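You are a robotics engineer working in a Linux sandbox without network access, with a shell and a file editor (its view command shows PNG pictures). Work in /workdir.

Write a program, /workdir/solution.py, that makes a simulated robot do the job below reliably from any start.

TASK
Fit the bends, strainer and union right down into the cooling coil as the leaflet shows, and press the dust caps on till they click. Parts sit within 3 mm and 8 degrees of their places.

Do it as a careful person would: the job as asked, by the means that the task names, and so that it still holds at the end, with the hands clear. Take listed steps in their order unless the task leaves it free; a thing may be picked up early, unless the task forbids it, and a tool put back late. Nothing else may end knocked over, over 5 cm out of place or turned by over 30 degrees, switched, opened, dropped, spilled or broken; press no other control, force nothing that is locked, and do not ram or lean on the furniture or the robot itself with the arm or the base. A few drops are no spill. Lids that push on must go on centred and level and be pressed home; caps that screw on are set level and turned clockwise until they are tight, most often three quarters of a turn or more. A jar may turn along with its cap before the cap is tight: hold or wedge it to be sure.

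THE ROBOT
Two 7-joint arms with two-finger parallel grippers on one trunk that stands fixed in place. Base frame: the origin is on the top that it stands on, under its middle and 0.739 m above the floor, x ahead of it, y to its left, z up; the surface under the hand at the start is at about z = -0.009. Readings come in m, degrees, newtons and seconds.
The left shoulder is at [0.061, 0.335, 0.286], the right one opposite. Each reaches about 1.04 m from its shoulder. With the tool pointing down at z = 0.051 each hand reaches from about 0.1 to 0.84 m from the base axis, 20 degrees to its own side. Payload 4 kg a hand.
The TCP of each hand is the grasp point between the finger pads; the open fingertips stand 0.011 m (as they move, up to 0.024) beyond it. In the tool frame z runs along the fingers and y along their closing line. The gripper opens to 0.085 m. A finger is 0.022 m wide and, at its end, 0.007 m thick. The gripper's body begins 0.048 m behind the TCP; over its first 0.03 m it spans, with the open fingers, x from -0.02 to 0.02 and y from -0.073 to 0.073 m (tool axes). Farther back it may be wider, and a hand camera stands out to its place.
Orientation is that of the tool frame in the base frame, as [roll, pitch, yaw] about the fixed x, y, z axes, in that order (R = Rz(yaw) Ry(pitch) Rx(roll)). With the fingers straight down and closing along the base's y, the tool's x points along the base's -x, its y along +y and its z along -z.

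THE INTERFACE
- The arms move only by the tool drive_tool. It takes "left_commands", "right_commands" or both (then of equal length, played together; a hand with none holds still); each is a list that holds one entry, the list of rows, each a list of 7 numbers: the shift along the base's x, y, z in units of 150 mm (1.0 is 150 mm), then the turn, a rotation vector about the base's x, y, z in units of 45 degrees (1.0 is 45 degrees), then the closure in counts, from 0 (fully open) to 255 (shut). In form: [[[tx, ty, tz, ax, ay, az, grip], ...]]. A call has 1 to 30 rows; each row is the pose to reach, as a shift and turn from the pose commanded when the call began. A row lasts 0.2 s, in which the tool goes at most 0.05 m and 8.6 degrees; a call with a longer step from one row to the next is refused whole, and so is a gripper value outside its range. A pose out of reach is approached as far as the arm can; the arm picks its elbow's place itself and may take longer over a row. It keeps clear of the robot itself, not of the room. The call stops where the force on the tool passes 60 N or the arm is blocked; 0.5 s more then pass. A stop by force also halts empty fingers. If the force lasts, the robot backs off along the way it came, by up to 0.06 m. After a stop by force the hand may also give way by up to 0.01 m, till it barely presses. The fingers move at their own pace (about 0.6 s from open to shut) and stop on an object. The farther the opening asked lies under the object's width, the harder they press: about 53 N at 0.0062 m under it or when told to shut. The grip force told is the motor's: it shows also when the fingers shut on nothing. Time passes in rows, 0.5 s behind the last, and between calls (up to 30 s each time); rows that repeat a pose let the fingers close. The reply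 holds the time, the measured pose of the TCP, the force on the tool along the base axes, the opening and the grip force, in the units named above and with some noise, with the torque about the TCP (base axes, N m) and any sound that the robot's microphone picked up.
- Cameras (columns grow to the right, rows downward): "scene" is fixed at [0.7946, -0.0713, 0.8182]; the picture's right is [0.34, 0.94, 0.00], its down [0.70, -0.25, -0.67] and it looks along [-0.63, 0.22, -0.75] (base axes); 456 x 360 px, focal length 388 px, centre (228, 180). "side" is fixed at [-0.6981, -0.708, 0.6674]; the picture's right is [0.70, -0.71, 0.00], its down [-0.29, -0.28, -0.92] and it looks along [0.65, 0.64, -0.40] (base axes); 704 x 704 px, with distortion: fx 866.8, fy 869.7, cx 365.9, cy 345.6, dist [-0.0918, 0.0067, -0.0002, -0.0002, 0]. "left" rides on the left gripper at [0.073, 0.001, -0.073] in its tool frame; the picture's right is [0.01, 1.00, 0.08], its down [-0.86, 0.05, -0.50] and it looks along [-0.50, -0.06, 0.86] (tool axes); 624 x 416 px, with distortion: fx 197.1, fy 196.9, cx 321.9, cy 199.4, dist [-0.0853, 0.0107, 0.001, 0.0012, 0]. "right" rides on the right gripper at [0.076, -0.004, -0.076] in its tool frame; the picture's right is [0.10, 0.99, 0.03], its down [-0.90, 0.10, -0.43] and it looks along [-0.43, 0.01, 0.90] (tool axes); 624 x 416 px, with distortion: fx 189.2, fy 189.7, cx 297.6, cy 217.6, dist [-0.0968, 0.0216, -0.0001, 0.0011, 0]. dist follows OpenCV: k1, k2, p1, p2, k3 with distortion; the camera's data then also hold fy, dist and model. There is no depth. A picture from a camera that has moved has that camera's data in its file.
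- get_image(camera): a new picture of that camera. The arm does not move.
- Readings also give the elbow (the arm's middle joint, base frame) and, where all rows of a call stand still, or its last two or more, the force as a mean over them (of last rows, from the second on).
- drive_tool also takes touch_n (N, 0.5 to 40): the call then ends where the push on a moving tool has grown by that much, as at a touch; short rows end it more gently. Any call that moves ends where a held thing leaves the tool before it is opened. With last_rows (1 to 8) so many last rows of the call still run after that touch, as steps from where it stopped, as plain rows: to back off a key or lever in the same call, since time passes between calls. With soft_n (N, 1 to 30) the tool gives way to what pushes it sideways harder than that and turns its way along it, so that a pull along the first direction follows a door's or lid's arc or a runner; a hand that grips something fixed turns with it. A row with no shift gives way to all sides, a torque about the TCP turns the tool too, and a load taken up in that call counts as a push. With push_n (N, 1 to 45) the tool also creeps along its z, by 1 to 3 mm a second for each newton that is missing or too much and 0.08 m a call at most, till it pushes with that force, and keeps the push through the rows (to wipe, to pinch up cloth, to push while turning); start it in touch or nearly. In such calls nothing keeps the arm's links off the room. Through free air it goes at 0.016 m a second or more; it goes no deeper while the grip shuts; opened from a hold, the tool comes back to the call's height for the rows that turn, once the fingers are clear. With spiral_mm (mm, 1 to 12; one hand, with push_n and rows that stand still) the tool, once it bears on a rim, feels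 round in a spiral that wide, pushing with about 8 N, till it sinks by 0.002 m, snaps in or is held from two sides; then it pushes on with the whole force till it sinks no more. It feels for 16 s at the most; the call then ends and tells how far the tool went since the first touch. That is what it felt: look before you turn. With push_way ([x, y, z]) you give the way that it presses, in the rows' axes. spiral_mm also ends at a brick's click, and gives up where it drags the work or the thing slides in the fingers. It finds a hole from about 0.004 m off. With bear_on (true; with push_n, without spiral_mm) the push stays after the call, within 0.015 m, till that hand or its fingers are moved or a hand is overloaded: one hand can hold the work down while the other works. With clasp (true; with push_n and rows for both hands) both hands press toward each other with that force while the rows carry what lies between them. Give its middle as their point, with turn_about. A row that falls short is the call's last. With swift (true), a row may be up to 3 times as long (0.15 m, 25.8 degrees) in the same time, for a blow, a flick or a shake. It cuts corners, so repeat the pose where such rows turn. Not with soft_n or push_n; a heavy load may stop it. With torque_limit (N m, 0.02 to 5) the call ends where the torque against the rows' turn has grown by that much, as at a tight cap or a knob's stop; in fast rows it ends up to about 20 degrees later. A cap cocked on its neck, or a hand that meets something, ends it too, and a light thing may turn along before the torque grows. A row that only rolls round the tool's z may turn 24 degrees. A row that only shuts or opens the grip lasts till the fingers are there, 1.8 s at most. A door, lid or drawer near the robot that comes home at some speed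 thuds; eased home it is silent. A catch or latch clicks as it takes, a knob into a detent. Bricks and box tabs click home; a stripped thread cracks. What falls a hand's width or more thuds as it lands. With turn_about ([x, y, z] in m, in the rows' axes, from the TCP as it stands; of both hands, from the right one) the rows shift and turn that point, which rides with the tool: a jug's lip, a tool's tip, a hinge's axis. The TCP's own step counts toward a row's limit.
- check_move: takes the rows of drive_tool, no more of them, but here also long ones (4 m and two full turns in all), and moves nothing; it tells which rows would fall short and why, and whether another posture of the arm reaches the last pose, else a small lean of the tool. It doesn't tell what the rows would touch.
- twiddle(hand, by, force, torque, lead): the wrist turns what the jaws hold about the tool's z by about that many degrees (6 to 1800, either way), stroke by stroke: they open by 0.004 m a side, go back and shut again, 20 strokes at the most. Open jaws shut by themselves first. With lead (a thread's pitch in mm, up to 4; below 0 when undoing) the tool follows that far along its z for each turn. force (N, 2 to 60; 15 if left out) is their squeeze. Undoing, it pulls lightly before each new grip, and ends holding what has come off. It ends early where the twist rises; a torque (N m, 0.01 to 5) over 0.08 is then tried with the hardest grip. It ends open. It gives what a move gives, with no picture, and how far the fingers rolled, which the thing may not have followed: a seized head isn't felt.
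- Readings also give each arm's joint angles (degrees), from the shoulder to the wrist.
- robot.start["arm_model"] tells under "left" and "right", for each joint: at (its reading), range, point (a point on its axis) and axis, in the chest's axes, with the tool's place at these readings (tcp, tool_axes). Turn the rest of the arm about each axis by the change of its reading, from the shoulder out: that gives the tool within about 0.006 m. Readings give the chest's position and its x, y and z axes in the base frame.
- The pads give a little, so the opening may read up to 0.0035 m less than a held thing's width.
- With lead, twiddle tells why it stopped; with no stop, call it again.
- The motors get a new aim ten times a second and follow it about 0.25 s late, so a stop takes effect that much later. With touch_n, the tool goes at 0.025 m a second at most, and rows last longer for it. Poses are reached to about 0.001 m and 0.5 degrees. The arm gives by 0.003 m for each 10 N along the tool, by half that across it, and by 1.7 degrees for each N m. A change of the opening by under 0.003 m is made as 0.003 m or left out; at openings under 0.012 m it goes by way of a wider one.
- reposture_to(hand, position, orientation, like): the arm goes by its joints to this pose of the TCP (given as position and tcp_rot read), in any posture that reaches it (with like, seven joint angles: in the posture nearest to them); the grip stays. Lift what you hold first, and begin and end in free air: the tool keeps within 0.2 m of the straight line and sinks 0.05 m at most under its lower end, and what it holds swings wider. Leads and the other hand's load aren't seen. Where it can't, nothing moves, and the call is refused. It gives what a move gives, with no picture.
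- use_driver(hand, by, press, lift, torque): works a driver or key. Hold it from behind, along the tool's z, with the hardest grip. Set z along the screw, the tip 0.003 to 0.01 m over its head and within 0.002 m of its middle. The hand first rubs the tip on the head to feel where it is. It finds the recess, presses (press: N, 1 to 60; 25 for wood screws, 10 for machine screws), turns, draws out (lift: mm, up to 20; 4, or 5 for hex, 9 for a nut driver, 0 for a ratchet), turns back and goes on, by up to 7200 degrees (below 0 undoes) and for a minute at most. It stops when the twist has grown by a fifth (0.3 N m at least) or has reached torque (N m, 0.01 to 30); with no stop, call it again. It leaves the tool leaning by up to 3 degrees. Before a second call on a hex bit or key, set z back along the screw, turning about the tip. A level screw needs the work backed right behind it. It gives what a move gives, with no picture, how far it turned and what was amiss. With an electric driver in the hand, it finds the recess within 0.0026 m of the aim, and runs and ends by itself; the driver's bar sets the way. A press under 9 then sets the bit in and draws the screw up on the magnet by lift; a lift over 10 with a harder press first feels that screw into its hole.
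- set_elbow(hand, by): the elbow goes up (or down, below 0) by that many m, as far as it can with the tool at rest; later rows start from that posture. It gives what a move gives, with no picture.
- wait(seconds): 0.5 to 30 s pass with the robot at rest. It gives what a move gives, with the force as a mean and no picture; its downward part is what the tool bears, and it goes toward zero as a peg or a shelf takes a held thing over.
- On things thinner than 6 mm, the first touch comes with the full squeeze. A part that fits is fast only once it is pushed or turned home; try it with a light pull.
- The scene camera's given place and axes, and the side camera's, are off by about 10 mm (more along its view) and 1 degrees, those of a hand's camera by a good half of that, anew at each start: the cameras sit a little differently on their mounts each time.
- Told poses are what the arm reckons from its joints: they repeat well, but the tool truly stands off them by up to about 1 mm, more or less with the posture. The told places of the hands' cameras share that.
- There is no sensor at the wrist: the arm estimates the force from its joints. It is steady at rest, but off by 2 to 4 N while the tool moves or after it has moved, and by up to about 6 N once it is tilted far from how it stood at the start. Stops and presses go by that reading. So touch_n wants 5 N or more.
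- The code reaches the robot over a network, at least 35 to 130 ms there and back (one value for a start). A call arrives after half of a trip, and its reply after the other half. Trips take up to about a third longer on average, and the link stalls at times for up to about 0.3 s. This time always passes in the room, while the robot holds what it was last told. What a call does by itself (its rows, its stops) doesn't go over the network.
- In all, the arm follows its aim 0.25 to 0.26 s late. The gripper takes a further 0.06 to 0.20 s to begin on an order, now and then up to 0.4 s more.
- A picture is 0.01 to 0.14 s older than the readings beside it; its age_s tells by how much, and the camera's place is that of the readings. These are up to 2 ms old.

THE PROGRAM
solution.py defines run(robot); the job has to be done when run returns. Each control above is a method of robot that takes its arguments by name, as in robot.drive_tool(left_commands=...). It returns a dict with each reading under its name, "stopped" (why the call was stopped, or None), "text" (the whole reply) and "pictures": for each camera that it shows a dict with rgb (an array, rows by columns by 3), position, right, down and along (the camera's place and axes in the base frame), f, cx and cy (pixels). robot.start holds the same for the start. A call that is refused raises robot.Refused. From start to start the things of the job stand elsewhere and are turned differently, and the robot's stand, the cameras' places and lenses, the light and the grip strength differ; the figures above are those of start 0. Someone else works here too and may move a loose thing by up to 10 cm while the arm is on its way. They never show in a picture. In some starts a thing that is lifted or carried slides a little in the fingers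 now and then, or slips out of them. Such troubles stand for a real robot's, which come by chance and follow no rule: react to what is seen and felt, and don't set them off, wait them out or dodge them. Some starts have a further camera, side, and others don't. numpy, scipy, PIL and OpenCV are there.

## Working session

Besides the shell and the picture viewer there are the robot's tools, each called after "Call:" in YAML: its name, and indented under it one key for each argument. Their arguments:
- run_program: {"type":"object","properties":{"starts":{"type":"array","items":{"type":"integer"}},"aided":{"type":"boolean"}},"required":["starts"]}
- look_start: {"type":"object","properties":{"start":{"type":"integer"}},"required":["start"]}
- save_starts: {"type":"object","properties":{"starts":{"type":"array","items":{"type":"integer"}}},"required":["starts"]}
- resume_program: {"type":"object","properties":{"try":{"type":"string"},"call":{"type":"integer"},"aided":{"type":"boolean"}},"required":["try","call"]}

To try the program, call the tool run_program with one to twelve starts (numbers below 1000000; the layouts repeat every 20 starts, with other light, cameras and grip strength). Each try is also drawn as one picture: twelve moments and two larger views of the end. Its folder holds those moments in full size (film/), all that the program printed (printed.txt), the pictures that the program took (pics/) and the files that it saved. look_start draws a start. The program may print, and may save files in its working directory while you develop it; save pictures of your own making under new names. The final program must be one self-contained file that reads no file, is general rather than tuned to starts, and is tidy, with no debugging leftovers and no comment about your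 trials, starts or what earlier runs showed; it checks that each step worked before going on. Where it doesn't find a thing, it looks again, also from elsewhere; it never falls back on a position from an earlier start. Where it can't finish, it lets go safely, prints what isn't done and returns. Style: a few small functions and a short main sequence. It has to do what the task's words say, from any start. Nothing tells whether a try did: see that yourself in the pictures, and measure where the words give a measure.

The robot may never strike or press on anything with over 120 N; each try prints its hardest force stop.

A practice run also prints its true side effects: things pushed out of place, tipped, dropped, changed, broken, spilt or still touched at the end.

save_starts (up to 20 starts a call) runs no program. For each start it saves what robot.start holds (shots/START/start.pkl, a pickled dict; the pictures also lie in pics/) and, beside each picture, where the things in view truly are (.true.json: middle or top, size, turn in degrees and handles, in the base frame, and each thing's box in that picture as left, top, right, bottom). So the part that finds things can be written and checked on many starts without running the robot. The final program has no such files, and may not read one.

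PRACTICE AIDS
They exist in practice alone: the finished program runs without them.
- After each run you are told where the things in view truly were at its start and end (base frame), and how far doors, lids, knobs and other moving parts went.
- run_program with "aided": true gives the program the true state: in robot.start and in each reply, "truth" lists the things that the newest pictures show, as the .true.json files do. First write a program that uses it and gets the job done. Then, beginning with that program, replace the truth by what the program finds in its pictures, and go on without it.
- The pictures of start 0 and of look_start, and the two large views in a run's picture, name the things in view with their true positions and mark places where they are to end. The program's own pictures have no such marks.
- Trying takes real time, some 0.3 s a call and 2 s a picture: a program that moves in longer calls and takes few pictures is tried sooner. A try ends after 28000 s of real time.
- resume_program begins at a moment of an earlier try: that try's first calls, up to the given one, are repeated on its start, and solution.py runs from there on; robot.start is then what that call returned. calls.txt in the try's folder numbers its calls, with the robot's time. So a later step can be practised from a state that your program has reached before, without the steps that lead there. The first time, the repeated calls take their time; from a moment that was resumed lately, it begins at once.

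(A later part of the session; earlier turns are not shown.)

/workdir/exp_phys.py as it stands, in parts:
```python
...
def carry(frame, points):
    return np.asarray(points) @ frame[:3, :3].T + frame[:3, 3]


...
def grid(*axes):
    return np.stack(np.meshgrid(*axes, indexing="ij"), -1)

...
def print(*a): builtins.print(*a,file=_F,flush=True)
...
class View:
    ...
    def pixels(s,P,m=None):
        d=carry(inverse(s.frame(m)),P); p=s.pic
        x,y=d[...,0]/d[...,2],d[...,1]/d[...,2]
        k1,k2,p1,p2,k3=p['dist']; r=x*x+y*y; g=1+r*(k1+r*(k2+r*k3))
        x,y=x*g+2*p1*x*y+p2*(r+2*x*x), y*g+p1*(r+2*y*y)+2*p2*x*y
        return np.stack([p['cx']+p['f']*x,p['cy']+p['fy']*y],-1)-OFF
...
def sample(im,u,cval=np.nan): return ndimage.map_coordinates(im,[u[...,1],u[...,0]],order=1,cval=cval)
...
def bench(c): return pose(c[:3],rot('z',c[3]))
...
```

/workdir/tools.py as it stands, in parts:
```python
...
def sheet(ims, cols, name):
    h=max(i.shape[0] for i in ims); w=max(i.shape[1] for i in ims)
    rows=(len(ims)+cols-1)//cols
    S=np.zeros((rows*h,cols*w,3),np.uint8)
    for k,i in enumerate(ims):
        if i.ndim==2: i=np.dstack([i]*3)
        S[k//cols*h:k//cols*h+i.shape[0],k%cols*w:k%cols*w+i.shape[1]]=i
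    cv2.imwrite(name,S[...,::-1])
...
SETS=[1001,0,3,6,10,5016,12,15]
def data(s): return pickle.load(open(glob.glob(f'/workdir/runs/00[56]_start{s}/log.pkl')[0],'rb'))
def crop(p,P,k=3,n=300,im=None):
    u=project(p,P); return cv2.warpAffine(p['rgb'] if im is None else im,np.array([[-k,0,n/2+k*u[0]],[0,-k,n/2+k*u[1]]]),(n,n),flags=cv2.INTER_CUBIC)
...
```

```bash
cd /workdir && grep -v '^jump\|^ right' runs/007_start7/out.txt | cut -c1-330 | sed "s/'box[^}]*//g; s/'name': //g; s/'size[^]]*\]//g"
```

```text
[ 0.3331 -0.0442  0.0067  3.4076  0.9602] [-3.6617  7.2117  4.4238 -0.0002 -0.334  -0.0783] 0.26876999685921193 99
[ 0.3331 -0.0442  0.0055  3.4119  0.9601] [-3.7261  6.6166  5.4601  0.0018 -0.3366 -0.0833] 0.2584077989711875 99
RIM AT [0.3431 0.0098 0.1495]
   depth -3.7 [-0.3 -0. ] [ 0.  -1.3  1.1] [0.16, 0.05, -0.06] 0.0112 []
   depth -2.6 [-0.2 -0. ] [ 0.1 -1.2 -0.2] [0.2, 0.12, 0.09] 0.0112 []
   depth -0.3 [-0.1  0.3] [-0.1 -0.7  1.2] [0.25, 0.02, 0.02] 0.0112 []
   depth 1.8 [-0.2  0.1] [ 0.1 -1.4 -0.2] [0.13, 0.14, -0.01] 0.0112 []
   depth 4.0 [-0.6  0.1] [-2.6 -1.6 -0.6] [0.23, -0.06, 0.02] 0.0112 []
   depth 5.7 [-0.9 -0.1] [-1.1 -1.  -0.5] [0.13, 0.06, -0.03] 0.0112 []
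   depth 7.6 [-0.8  0.1] [-0.7  0.1  1. ] [0.0, 0.02, -0.04] 0.0112 []
   depth 8.7 [-0.7  0.2] [-0.6 -0.6  3.4] [0.09, 0.15, -0.05] 0.0112 []
   depth 8.7 [-0.7  0.3] [-1.2 -1.5  7. ] [-0.02, 0.2, -0.06] 0.0112 []
   depth 8.7 [-0.6  0.5] [-2.1 -2.5 11.2] [-0.11, 0.21, -0.05] 0.0112 []
   depth 8.8 [-0.6  0.5] [-2.8 -3.5 15.2] [-0.15, 0.27, -0.01] 0.0112 []
   depth 8.8 [-0.5  0.6] [-3.4 -4.7 19.4] [-0.16, 0.33, -0.03] 0.0112 []
   depth 8.8 [-0.5  0.6] [-4.2 -5.6 23.3] [-0.19, 0.38, -0.03] 0.0112 []
   depth 8.9 [-0.2  0.6] [-4.4 -6.3 27.1] [-0.28, 0.42, 0.03] 0.0112 []
   depth 8.8 [0.  0.6] [-5.  -7.2 30.3] [-0.18, 0.42, 0.13] 0.0112 []
   depth 8.9 [0.  0.6] [-6.7 -9.3 36.9] [-0.23, 0.42, -0.19] 0.0112 []
   depth 8.9 [0.  0.5] [ -9.3 -11.3  39.5] [0.36, 0.25, -0.08] 0.0112 []
   depth 9.0 [0.  0.5] [-7.7 -9.1 41.6] [-0.58, 0.36, 0.26] 0.0112 []
   depth 9.1 [0.1 0.5] [ -8.7 -11.9  45.2] [0.17, 0.42, 0.11] 0.0112 []
TRUTH [{'copper return bend', 'centre': [0.343, 0.01, 0.111], , 'yaw': 94.0, 'tilt': 0, 'foot_top_z': [0.092, 0.131]}] [0.3431 0.0098 0.1015]
RIM AT [0.3157 0.0255 0.1495]
   depth -4.4 [0.1 0.1] [-1.5 -0.6 -0.3] [0.04, -0.03, 0.0] 0.0112 []
   depth -2.2 [0.  0.5] [-0.5 -1.7 -0.2] [0.38, -0.08, -0.1] 0.0112 []
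   depth -0.2 [0.1 0.4] [-1.5 -1.8  1.3] [0.37, -0.14, -0.15] 0.0112 []
   depth 0.3 [0.2 0. ] [-1.5 -3.2  4.7] [0.38, -0.1, -0.07] 0.0112 []
   depth 1.9 [-0.4 -0.9] [-1.6 -3.1  3.7] [0.0, -0.12, 0.05] 0.0112 []
   depth 6.5 [-0.2 -1.2] [-2.4 -5.   1.2] [0.12, -0.22, 0.06] 0.0112 []
   depth 7.9 [-0.2 -1.5] [-1.3 -5.7  2.5] [0.12, 0.15, 0.16] 0.0112 []
   depth 9.3 [-0.3 -1.4] [-1.2 -5.4  4.1] [0.16, 0.13, 0.0] 0.0112 []
   depth 9.3 [-0.2 -1.5] [-2.  -6.5  8.5] [0.17, 0.22, 0.0] 0.0112 []
   depth 9.4 [-0.1 -1.5] [-2.6 -7.6 12.6] [0.16, 0.28, -0.01] 0.0112 []
   depth 9.4 [-0.1 -1.5] [-2.9 -8.1 14.7] [0.18, 0.32, -0.01] 0.0112 []
   depth 9.4 [ 0.  -1.5] [-3.5 -9.2 18.6] [0.19, 0.35, 0.0] 0.0112 []
   depth 9.4 [ 0.1 -1.5] [ -4.2 -10.   22.6] [0.12, 0.4, 0.02] 0.0112 []
   depth 9.3 [ 0.4 -1.4] [ -4.5 -11.5  27.1] [0.17, 0.43, 0.06] 0.0112 []
   depth 9.3 [ 0.3 -1.4] [-5.2 -8.2 29. ] [-0.64, 0.02, 0.25] 0.0112 []
   depth 9.3 [ 0.3 -1.3] [ -5.8 -13.3  34. ] [0.08, 0.13, -0.05] 0.0112 []
   depth 9.4 [ 0.4 -1.3] [ -8.6 -13.2  36.8] [0.18, -0.01, 0.11] 0.0112 []
   depth 9.4 [ 0.4 -1.3] [ -6.8 -16.8  43.4] [0.29, 0.25, 0.01] 0.0112 []
   depth 9.5 [ 0.4 -1.2] [ -9.1 -15.2  44.6] [0.24, 0.05, 0.22] 0.0112 []
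TRUTH [{'copper return bend', 'centre': [0.343, 0.01, 0.111], , 'yaw': 94.0, 'tilt': 0, 'foot_top_z': [0.092, 0.131]}, {'copper return bend', 'centre': [0.316, 0.024, 0.111], , 'yaw': 93.0, 'tilt': 0, 'foot_top_z': [0.092, 0.131]}] [0.3158 0.0235 0.1015]
RIM AT [0.3403 0.0555 0.1514]
   depth -3.8 [0.1 0.1] [-1.7 -1.8  0.1] [0.36, -0.26, 0.03] 0.0207 []
   depth -1.5 [-0.1  0.2] [-0.7 -1.   1.6] [0.27, -0.21, 0.02] 0.0207 []
   depth 0.4 [-0.3  0.1] [-1.2  0.5  0.7] [-0.05, -0.16, -0.08] 0.0207 []
   depth 2.6 [0.2 0. ] [ 0.3 -0.8  0.8] [0.18, -0.09, 0.07] 0.0207 []
   depth 4.9 [0.1 0.3] [-0.5 -0.9  0.2] [0.21, -0.05, -0.03] 0.0207 []
   depth 5.7 [0.4 0.3] [-1.5 -0.9  0.1] [0.2, -0.13, -0.04] 0.0207 []
   depth 8.1 [0.4 0.3] [-0.8 -0.9  0.9] [0.22, -0.04, 0.2] 0.0207 []
   depth 8.7 [0.5 0.4] [-1.5 -1.1  4.8] [0.17, -0.1, 0.1] 0.0207 []
   depth 8.7 [0.4 0.3] [-1.4 -1.4  7. ] [0.28, -0.15, 0.12] 0.0207 []
   depth 8.7 [0.6 0.4] [-3.3 -4.  11.3] [0.31, -0.18, 0.17] 0.0207 []
   depth 8.7 [0.5 0.3] [-3.2 -3.9 14.2] [0.4, -0.17, 0.13] 0.0207 []
   depth 8.7 [0.5 0.3] [-3.7 -4.8 17.9] [0.39, -0.16, 0.14] 0.0207 []
   depth 8.7 [0.6 0.3] [-4.4 -5.8 21.8] [0.33, -0.12, 0.13] 0.0207 []
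   depth 8.7 [0.6 0.3] [-5.2 -6.8 25.4] [0.3, -0.14, 0.14] 0.0207 []
   depth 8.7 [0.6 0.3] [-5.8 -7.8 29.2] [0.3, -0.1, 0.16] 0.0207 []
   depth 8.8 [0.7 0.3] [-6.4 -8.9 33. ] [0.28, -0.07, 0.14] 0.0207 []
   depth 8.8 [0.7 0.3] [-7.2 -9.9 36.7] [0.24, -0.05, 0.15] 0.0207 []
   depth 8.8 [0.8 0.4] [ -7.9 -11.   40.4] [0.22, -0.01, 0.13] 0.0207 []
   depth 8.8 [0.8 0.4] [ -8.7 -12.   44.4] [0.19, -0.01, 0.11] 0.0207 []
TRUTH [{'brass outlet union', 'centre': [0.34, 0.056, 0.117], , 'yaw': -148.0, 'tilt': 0, 'foot_top_z': [0.092, 0.141]}] [0.3403 0.0555 0.1015]
RIM AT [0.3131 0.0691 0.1543]
   depth -4.2 [-0.2  0.5] [-1.  -0.2  1.1] [0.14, 0.02, -0.03] 0.0185 []
   depth -1.8 [-0.1  0.7] [-1.5 -0.4  1.2] [0.04, -0.17, 0.02] 0.0185 []
   depth -0.8 [-0.1  0.9] [-0.7 -0.5 -0.1] [0.16, -0.18, 0.02] 0.0185 []
   depth 1.8 [0.  0.8] [-1.4  0.1 -0.4] [0.03, -0.11, 0.05] 0.0185 []
   depth 2.7 [0.4 0.4] [ 0.2 -2.6  3.1] [0.15, -0.05, -0.02] 0.0185 []
   depth 6.5 [0.1 0.2] [-0.6 -3.5 -0.9] [0.24, -0.11, -0.06] 0.0185 []
   depth 7.3 [ 0.1 -0.3] [-1.2 -2.2 -0.2] [0.16, -0.11, -0.08] 0.0185 []
   depth 9.3 [0.4 0.1] [-2.  -2.5  2.6] [0.01, -0.06, -0.04] 0.0185 []
   depth 9.3 [ 0.4 -0. ] [-1.8 -2.3  5.5] [0.01, -0.06, -0.03] 0.0185 []
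   depth 9.3 [0.4 0.1] [-2.3 -3.1  9.2] [-0.05, -0.01, -0.04] 0.0185 []
   depth 9.3 [0.4 0.1] [-3.  -4.  13.1] [-0.11, -0.01, -0.04] 0.0185 []
   depth 9.5 [0.6 0.4] [-3.3 -4.6 16.5] [-0.14, 0.04, -0.03] 0.0179 []
   depth 9.5 [1.  0.7] [-3.8 -5.5 20.3] [-0.2, 0.08, -0.03] 0.0179 []
   depth 9.6 [1.2 1. ] [-4.3 -6.6 24.3] [-0.26, 0.16, -0.03] 0.0179 []
   depth 9.6 [1.2 1. ] [-4.2 -6.5 27.5] [-0.23, 0.14, -0.05] 0.0179 []
   depth 9.6 [1.3 1. ] [-4.7 -7.5 31.3] [-0.27, 0.2, -0.05] 0.0179 []
   depth 9.7 [1.3 1.1] [-5.4 -8.8 35. ] [-0.23, 0.23, -0.06] 0.0179 []
   depth 9.7 [1.4 1.1] [-6.2 -9.6 38.7] [-0.28, 0.2, -0.03] 0.0179 []
   depth 9.7 [1.4 1.2] [ -6.8 -10.8  42.5] [-0.28, 0.21, -0.04] 0.0179 []
   depth 9.7 [1.4 1.2] [ -7.6 -11.9  46.1] [-0.27, 0.22, -0.05] 0.0179 []
TRUTH [{'copper inlet strainer', 'centre': [0.313, 0.071, 0.121], , 'yaw': -34.0, 'tilt': 0, 'foot_top_z': [0.092, 0.15]}] [0.3131 0.0691 0.1015]
RIM AT [0.3131 0.0691 0.1769]
   depth -3.4 [-0.4  0.2] [-1.5 -0.1 -0.8] [0.09, -0.21, -0.04] 0.0151 []
   depth -1.2 [-0.4  0.2] [-1.1  0.1  0.4] [-0.01, -0.18, -0.12] 0.0151 []
   depth -0.2 [-0.4  0.3] [-2.1  0.4  0. ] [0.06, -0.21, -0.1] 0.0151 []
   depth 2.2 [-0.3  0.5] [-1.8 -1.1 -0.5] [0.2, -0.22, 0.14] 0.0151 []
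   depth 4.1 [-0.4  0.5] [ 0.   0.4 -0.3] [-0.03, 0.01, -0.01] 0.0151 []
   depth 6.0 [-0.3  0.5] [ 0. -1.  0.] [0.09, -0.05, -0.11] 0.0151 []
   depth 7.9 [-0.2  0.8] [-1.1 -1.   3. ] [0.22, -0.11, 0.14] 0.0151 []
   depth 8.1 [0.  1.3] [-0.9 -1.5  5.8] [0.11, -0.04, 0.16] 0.0151 []
   depth 8.1 [0.1 1.3] [-0.7 -1.9  8.5] [0.13, -0.02, 0.23] 0.0151 []
   depth 8.3 [0.4 2.2] [-1.8 -1.9 11.9] [0.17, -0.18, 0.16] 0.0151 []
   depth 9.1 [0.3 2. ] [-1.2 -1.9 13.6] [0.19, -0.13, -0.05] 0.0151 ['heard: snap']
   depth 9.2 [0.5 2.2] [-1.7 -2.5 17.3] [0.14, -0.13, -0.06] 0.0151 []
   depth 9.2 [0.6 2.5] [-2.3 -3.5 20.9] [0.08, -0.09, -0.05] 0.0151 []
   depth 9.4 [0.8 2.6] [-2.6 -3.9 22.9] [0.04, -0.07, -0.05] 0.0151 []
   depth 9.4 [0.9 2.8] [-3.1 -4.7 26.6] [0.0, -0.06, -0.06] 0.0151 []
   depth 9.4 [0.9 2.7] [-3.1 -5.  29.8] [-0.01, -0.05, -0.06] 0.0151 []
   depth 9.5 [1.  2.9] [-3.9 -5.9 33.3] [-0.13, -0.04, -0.1] 0.0151 []
   depth 9.5 [1.1 3.1] [-4.3 -6.7 36.9] [-0.15, -0.05, -0.1] 0.0151 []
   depth 9.3 [1.1 3.3] [-4.8 -7.4 40.5] [-0.19, -0.02, -0.13] 0.0151 []
   depth 9.3 [1.2 3.5] [-5.1 -8.1 44.1] [-0.27, 0.03, -0.11] 0.0151 []
TRUTH [{'red dust cap', 'centre': [0.313, 0.071, 0.149], , 'yaw': 75.0, 'tilt': 0, 'foot_top_z': [0.141, 0.156]}] [0.3131 0.0691 0.15  ]
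RIM AT [0.3403 0.0555 0.1679]
   depth -4.2 [-0.   0.5] [-1.4 -0.4  1.1] [0.12, -0.05, 0.01] 0.0216 []
   depth -2.0 [0.1 0.4] [-1.7 -0.8  0.6] [0.12, -0.17, 0.13] 0.0216 []
   depth -0.1 [-0.   0.7] [-1.3 -1.3  0.9] [0.34, -0.25, 0.1] 0.0216 []
   depth 1.9 [0.1 0.5] [-0.2  0.2  0.5] [0.01, 0.02, 0.1] 0.0216 []
   depth 3.5 [-0.1  0.8] [-0.3 -0.4  1.9] [0.11, -0.07, 0.05] 0.0216 []
   depth 6.0 [-0.1  0.4] [ 0.1 -1.3 -0.1] [0.32, 0.05, 0.08] 0.0216 []
   depth 7.8 [-0.2  0.5] [-1.2 -0.3  1.6] [0.12, -0.1, -0.09] 0.0216 []
   depth 8.1 [0.1 0.9] [-1.4 -0.6  5.2] [0.08, -0.28, -0.09] 0.0216 []
   depth 8.0 [0.3 1.1] [-1.1 -0.4  8.7] [0.0, -0.13, -0.02] 0.0216 []
   depth 8.3 [0.6 1.5] [-1.1 -0.7 12. ] [-0.01, -0.1, -0.02] 0.0216 []
   depth 8.5 [0.9 1.9] [-1.5 -0.5 12.4] [0.05, -0.27, 0.0] 0.0216 []
   depth 9.3 [1.2 1.8] [-0.5 -2.2 15.1] [0.11, 0.05, -0.13] 0.0216 ['heard: snap']
   depth 9.3 [1.4 1.8] [-1.  -2.6 18.5] [0.11, 0.1, -0.14] 0.0216 []
   depth 9.3 [1.5 1.9] [-1.7 -3.5 22.1] [0.07, 0.13, -0.13] 0.0216 []
   depth 9.4 [1.7 2. ] [-2.2 -4.3 25.8] [0.02, 0.17, -0.13] 0.0216 []
   depth 9.3 [1.9 2. ] [-2.2 -5.8 27.9] [0.03, 0.23, -0.1] 0.0216 []
   depth 9.3 [1.9 2.2] [-2.3 -7.  31.7] [-0.04, 0.22, -0.09] 0.0216 []
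   depth 9.4 [1.8 2.1] [-1.9 -7.  35. ] [-0.04, 0.24, -0.07] 0.0216 []
   depth 9.4 [2.  2.4] [-3.2 -8.6 39.3] [-0.21, 0.24, -0.02] 0.0216 []
   depth 9.4 [2.  2.3] [-3.3 -8.7 42.6] [-0.22, 0.22, -0.04] 0.0216 []
   depth 9.4 [2.  2.4] [-3.7 -9.6 46.2] [-0.22, 0.27, -0.03] 0.0216 []
TRUTH [{'blue dust cap', 'centre': [0.341, 0.057, 0.14], , 'yaw': -72.0, 'tilt': 0, 'foot_top_z': [0.132, 0.148]}] [0.3403 0.0555 0.141 ]
```

```bash
cd /workdir
cat > t3.py <<'EOF'
import t_cal; from t_cal import *
cal=pickle.load(open('cal2.pkl','rb'))
ims=[]; sc=[]
for s in SETS:
    D=data(s)
    for h in ['right','left']:
        c,m=cal[s,h]; V=[View(p,m) for p in D['pics'] if p['hand']==h]
        def col(v,P):
            u=v.pixels(carry(bench(c),P*c[4])); return np.nanmedian([sample(v.rgb[...,i],u).ravel() for i in range(3)],1)
        ch=lambda x:np.array([np.log((x[...,0]+8)/(x[...,1]+8)),np.log((x[...,1]+8)/(x[...,2]+8))])
        tb=grid(np.arange(-.17,-.125,.005),np.arange(-.15,.15,.01),[-.012]); wd=grid(np.arange(-.07,.1,.005),np.arange(.19,.32,.01),[.014]); bd=grid(np.arange(.1,.17,.005),np.arange(-.3,.15,.01),[0])
        T=np.array([ch(col(v,tb)) for v in V[3:7]]); t=np.nanmedian(T,0)
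        print(s,h[0],'table',t.round(2),np.nanstd(T,0).round(3),'wood',(ch(col(V[0],wd))-t).round(2),'board',(ch(col(V[0],bd))-t).round(2),end=' ')
        for n,dz in [('red dust',.007),('blue dust',.007),('union',.008),('strainer',0.005),('bend',.013)]:
            o=[]
            for v in V:
                for th in D['truth']:
                    if n in th['name'] and not th['tilt'] and (v.pic['tag']=='first' or v.pic.get('thing')==th or v.pic['tag']=='survey'):
                        u=v.pixels(np.array(th['centre'])+[0,0,dz]+CIRC*.003); o.append(np.array([sample(v.rgb[...,i],u) for i in range(3)]).T)
            if o: print(n[:5],(np.nanmedian(ch(np.vstack(o)),1)-t).round(2),end=' ')
        print()
        for v in V:
            th=v.pic.get('thing')
            if v.pic['tag']=='part' and 'dust' not in th['name']:
                f=ch(cv2.GaussianBlur(v.rgb,(0,0),.7)); w=f[0]+f[1]-t.sum()
                im=cv2.applyColorMap(np.clip((w+.4)*110,0,255).astype(np.uint8),cv2.COLORMAP_TURBO)[...,::-1]
                ims.append(np.hstack([crop(v.pic,th['centre'],330/v.pic['f'],150),crop(v.pic,th['centre'],330/v.pic['f'],150,im)]))
sheet(ims[::4][:36],6,'v/a.png')
EOF
python3 t3.py 2>/dev/null
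```

```text
1001 r table [0.02 0.05] [0.003 0.003] wood [0.15 0.24] board [-0.26  0.05] red d [ 0.8  -0.19] blue  [-0.55 -0.43] union [0.09 0.5 ] strai [0.49 0.42] bend [0.24 0.23] 
1001 l table [0.   0.05] [0.001 0.003] wood [0.17 0.29] board [-0.29  0.06] red d [ 0.87 -0.25] blue  [-0.67 -0.45] union [0.08 0.26] strai [0.53 0.46] bend [0.12 0.12] 
0 r table [0.05 0.03] [0.001 0.003] wood [0.15 0.17] board [-0.25  0.08] red d [ 0.91 -0.04] blue  [-0.55 -0.52] union [0.13 0.39] strai [0.51 0.59] bend [0.21 0.16] 
0 l table [-0.02  0.08] [0.002 0.003] wood [0.13 0.16] board [-0.22  0.06] red d [nan nan] blue  [-0.42 -0.45] union [0.03 0.09] strai [0.42 0.52] bend [0.14 0.11] 
3 r table [-0.02  0.02] [0.001 0.001] wood [0.14 0.14] board [-0.27  0.08] red d [ 0.75 -0.04] blue  [-0.49 -0.38] union [0.18 0.37] strai [0.56 0.32] bend [0.19 0.19] 
3 l table [0.11 0.  ] [0.001 0.002] wood [0.16 0.15] board [-0.28  0.08] red d [0.81 0.02] blue  [-0.52 -0.55] union [0.01 0.07] strai [0.53 0.33] bend [0.06 0.15] 
6 r table [0.06 0.01] [0.003 0.003] wood [0.1  0.16] board [-0.25  0.03] blue  [-0.55 -0.61] union [0.16 0.42] strai [0.4 0.6] bend [0.2  0.18] 
6 l table [0.09 0.07] [0.001 0.001] wood [0.1  0.17] board [-0.25  0.03] blue  [-0.55 -0.6 ] union [0.1 0.3] strai [0.4  0.55] bend [0.12 0.12] 
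10 r table [-0.11  0.02] [0.001 0.   ] wood [0.14 0.13] board [-0.23  0.09] blue  [-0.42 -0.43] union [0.17 0.51] strai [0.6  0.44] bend [0.2  0.23] 
10 l table [0.04 0.  ] [0.003 0.001] wood [0.16 0.15] board [-0.26  0.1 ] blue  [-0.48 -0.57] union [0.13 0.29] strai [0.58 0.43] bend [0.18 0.21] 
5016 r table [-0.09  0.07] [0.001 0.004] wood [0.14 0.22] board [-0.25  0.03] red d [0.97 0.39] blue  [-0.52 -0.68] union [0.31 0.72] strai [0.51 0.68] bend [0.19 0.15] 
5016 l table [-0.03  0.12] [0.001 0.002] wood [0.12 0.24] board [-0.23  0.01] red d [0.94 0.54] blue  [-0.46 -0.74] union [0.19 0.37] strai [0.45 0.64] bend [0.14 0.07] 
12 r table [ 0.03 -0.01] [0.002 0.003] wood [0.17 0.14] board [-0.26  0.11] red d [ 0.67 -0.23] blue  [-0.58 -0.3 ] union [0.26 0.6 ] strai [0.43 0.43] bend [0.24 0.18] 
12 l table [-0.07  0.02] [0.002 0.002] wood [0.16 0.15] board [-0.27  0.11] red d [ 0.84 -0.27] blue  [-0.64 -0.42] union [0.13 0.24] strai [0.42 0.35] bend [0.18 0.1 ] 
15 r table [0.06 0.01] [0.002 0.001] wood [0.15 0.16] board [-0.24  0.07] red d [ 0.74 -0.08] blue  [-0.43 -0.44] union [0.21 0.47] strai [0.44 0.58] bend [0.21 0.3 ] 
15 l table [0.08 0.05] [0.002 0.001] wood [0.15 0.18] board [-0.24  0.06] red d [ 0.77 -0.04] blue  [-0.43 -0.47] union [0.11 0.22] strai [0.46 0.63] bend [0.08 0.13] 
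```

View /workdir/v/a.png

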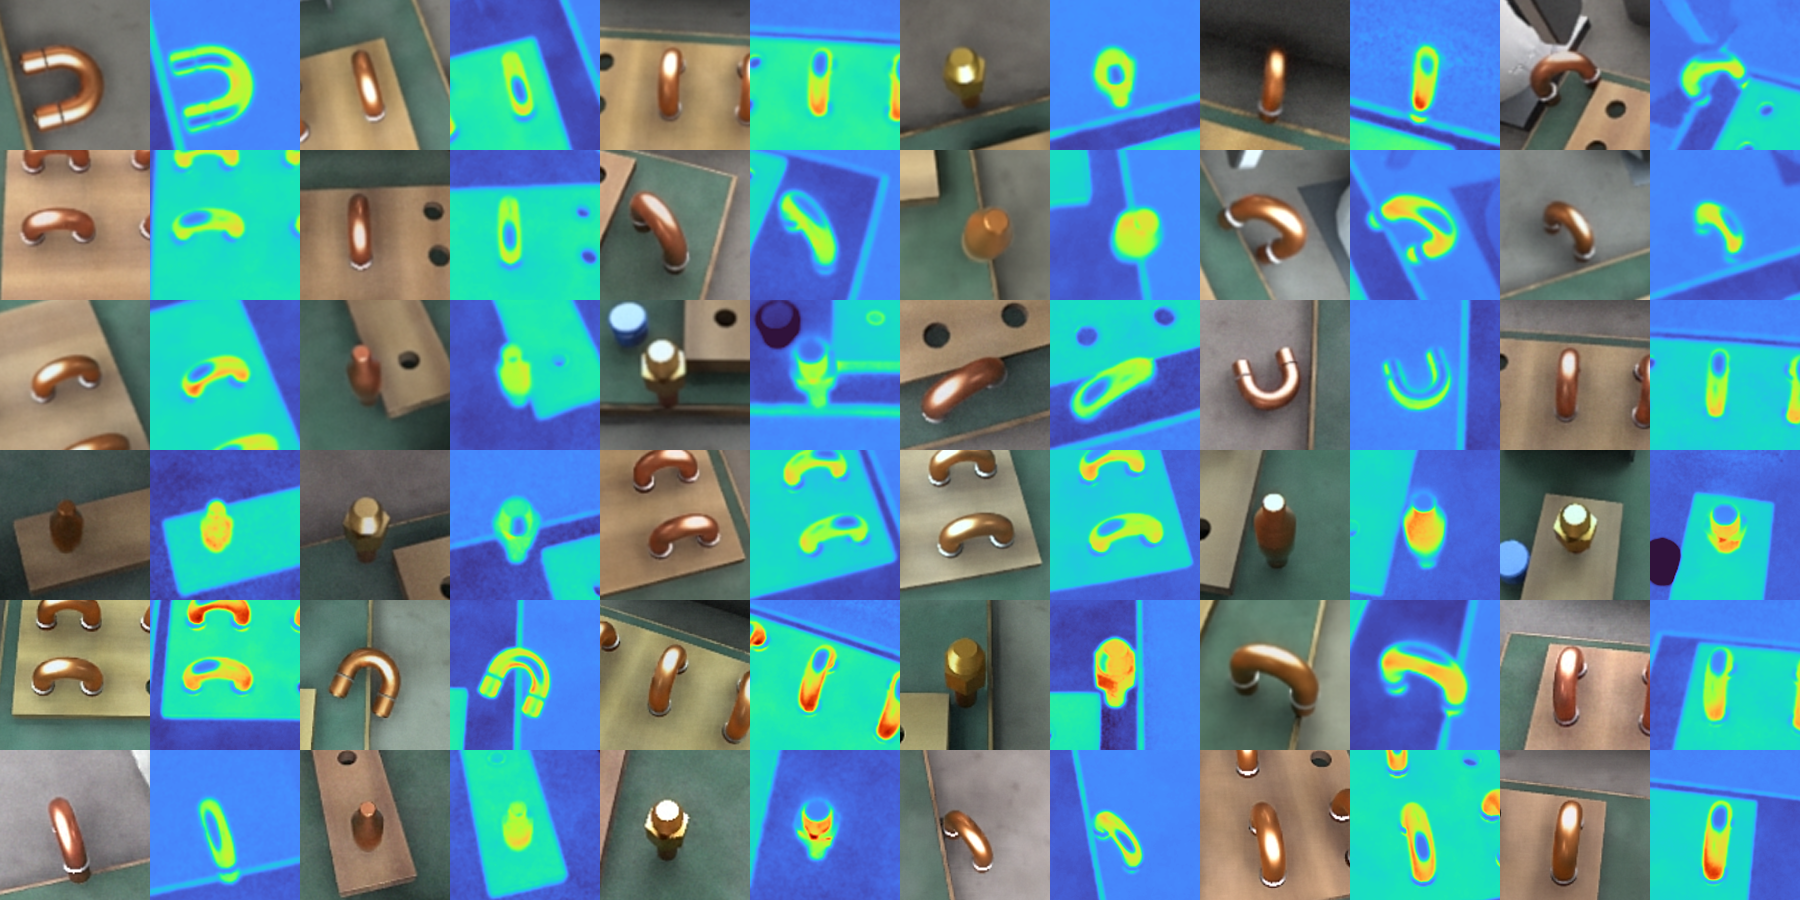

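```bash
cd /workdir
python3 -c "
from tools import *
L=pickle.load(open('runs/007_start7/log.pkl','rb'))['pics']
ims=[]
for tag in ['held','over']:
  for p in L:
    if p['tag']==tag: ims.append(crop(p,p['p']+p['R'][:,2]*.03,2.5,300))
for s in [6,10]:
  for p in data(s)['pics']:
    if p['tag']=='part' and 'red' in p['thing']['name']: ims.append(crop(p,p['thing']['centre'],5,300))
sheet(ims,6,'v/a.png')
"
```

```text
(no output)
```

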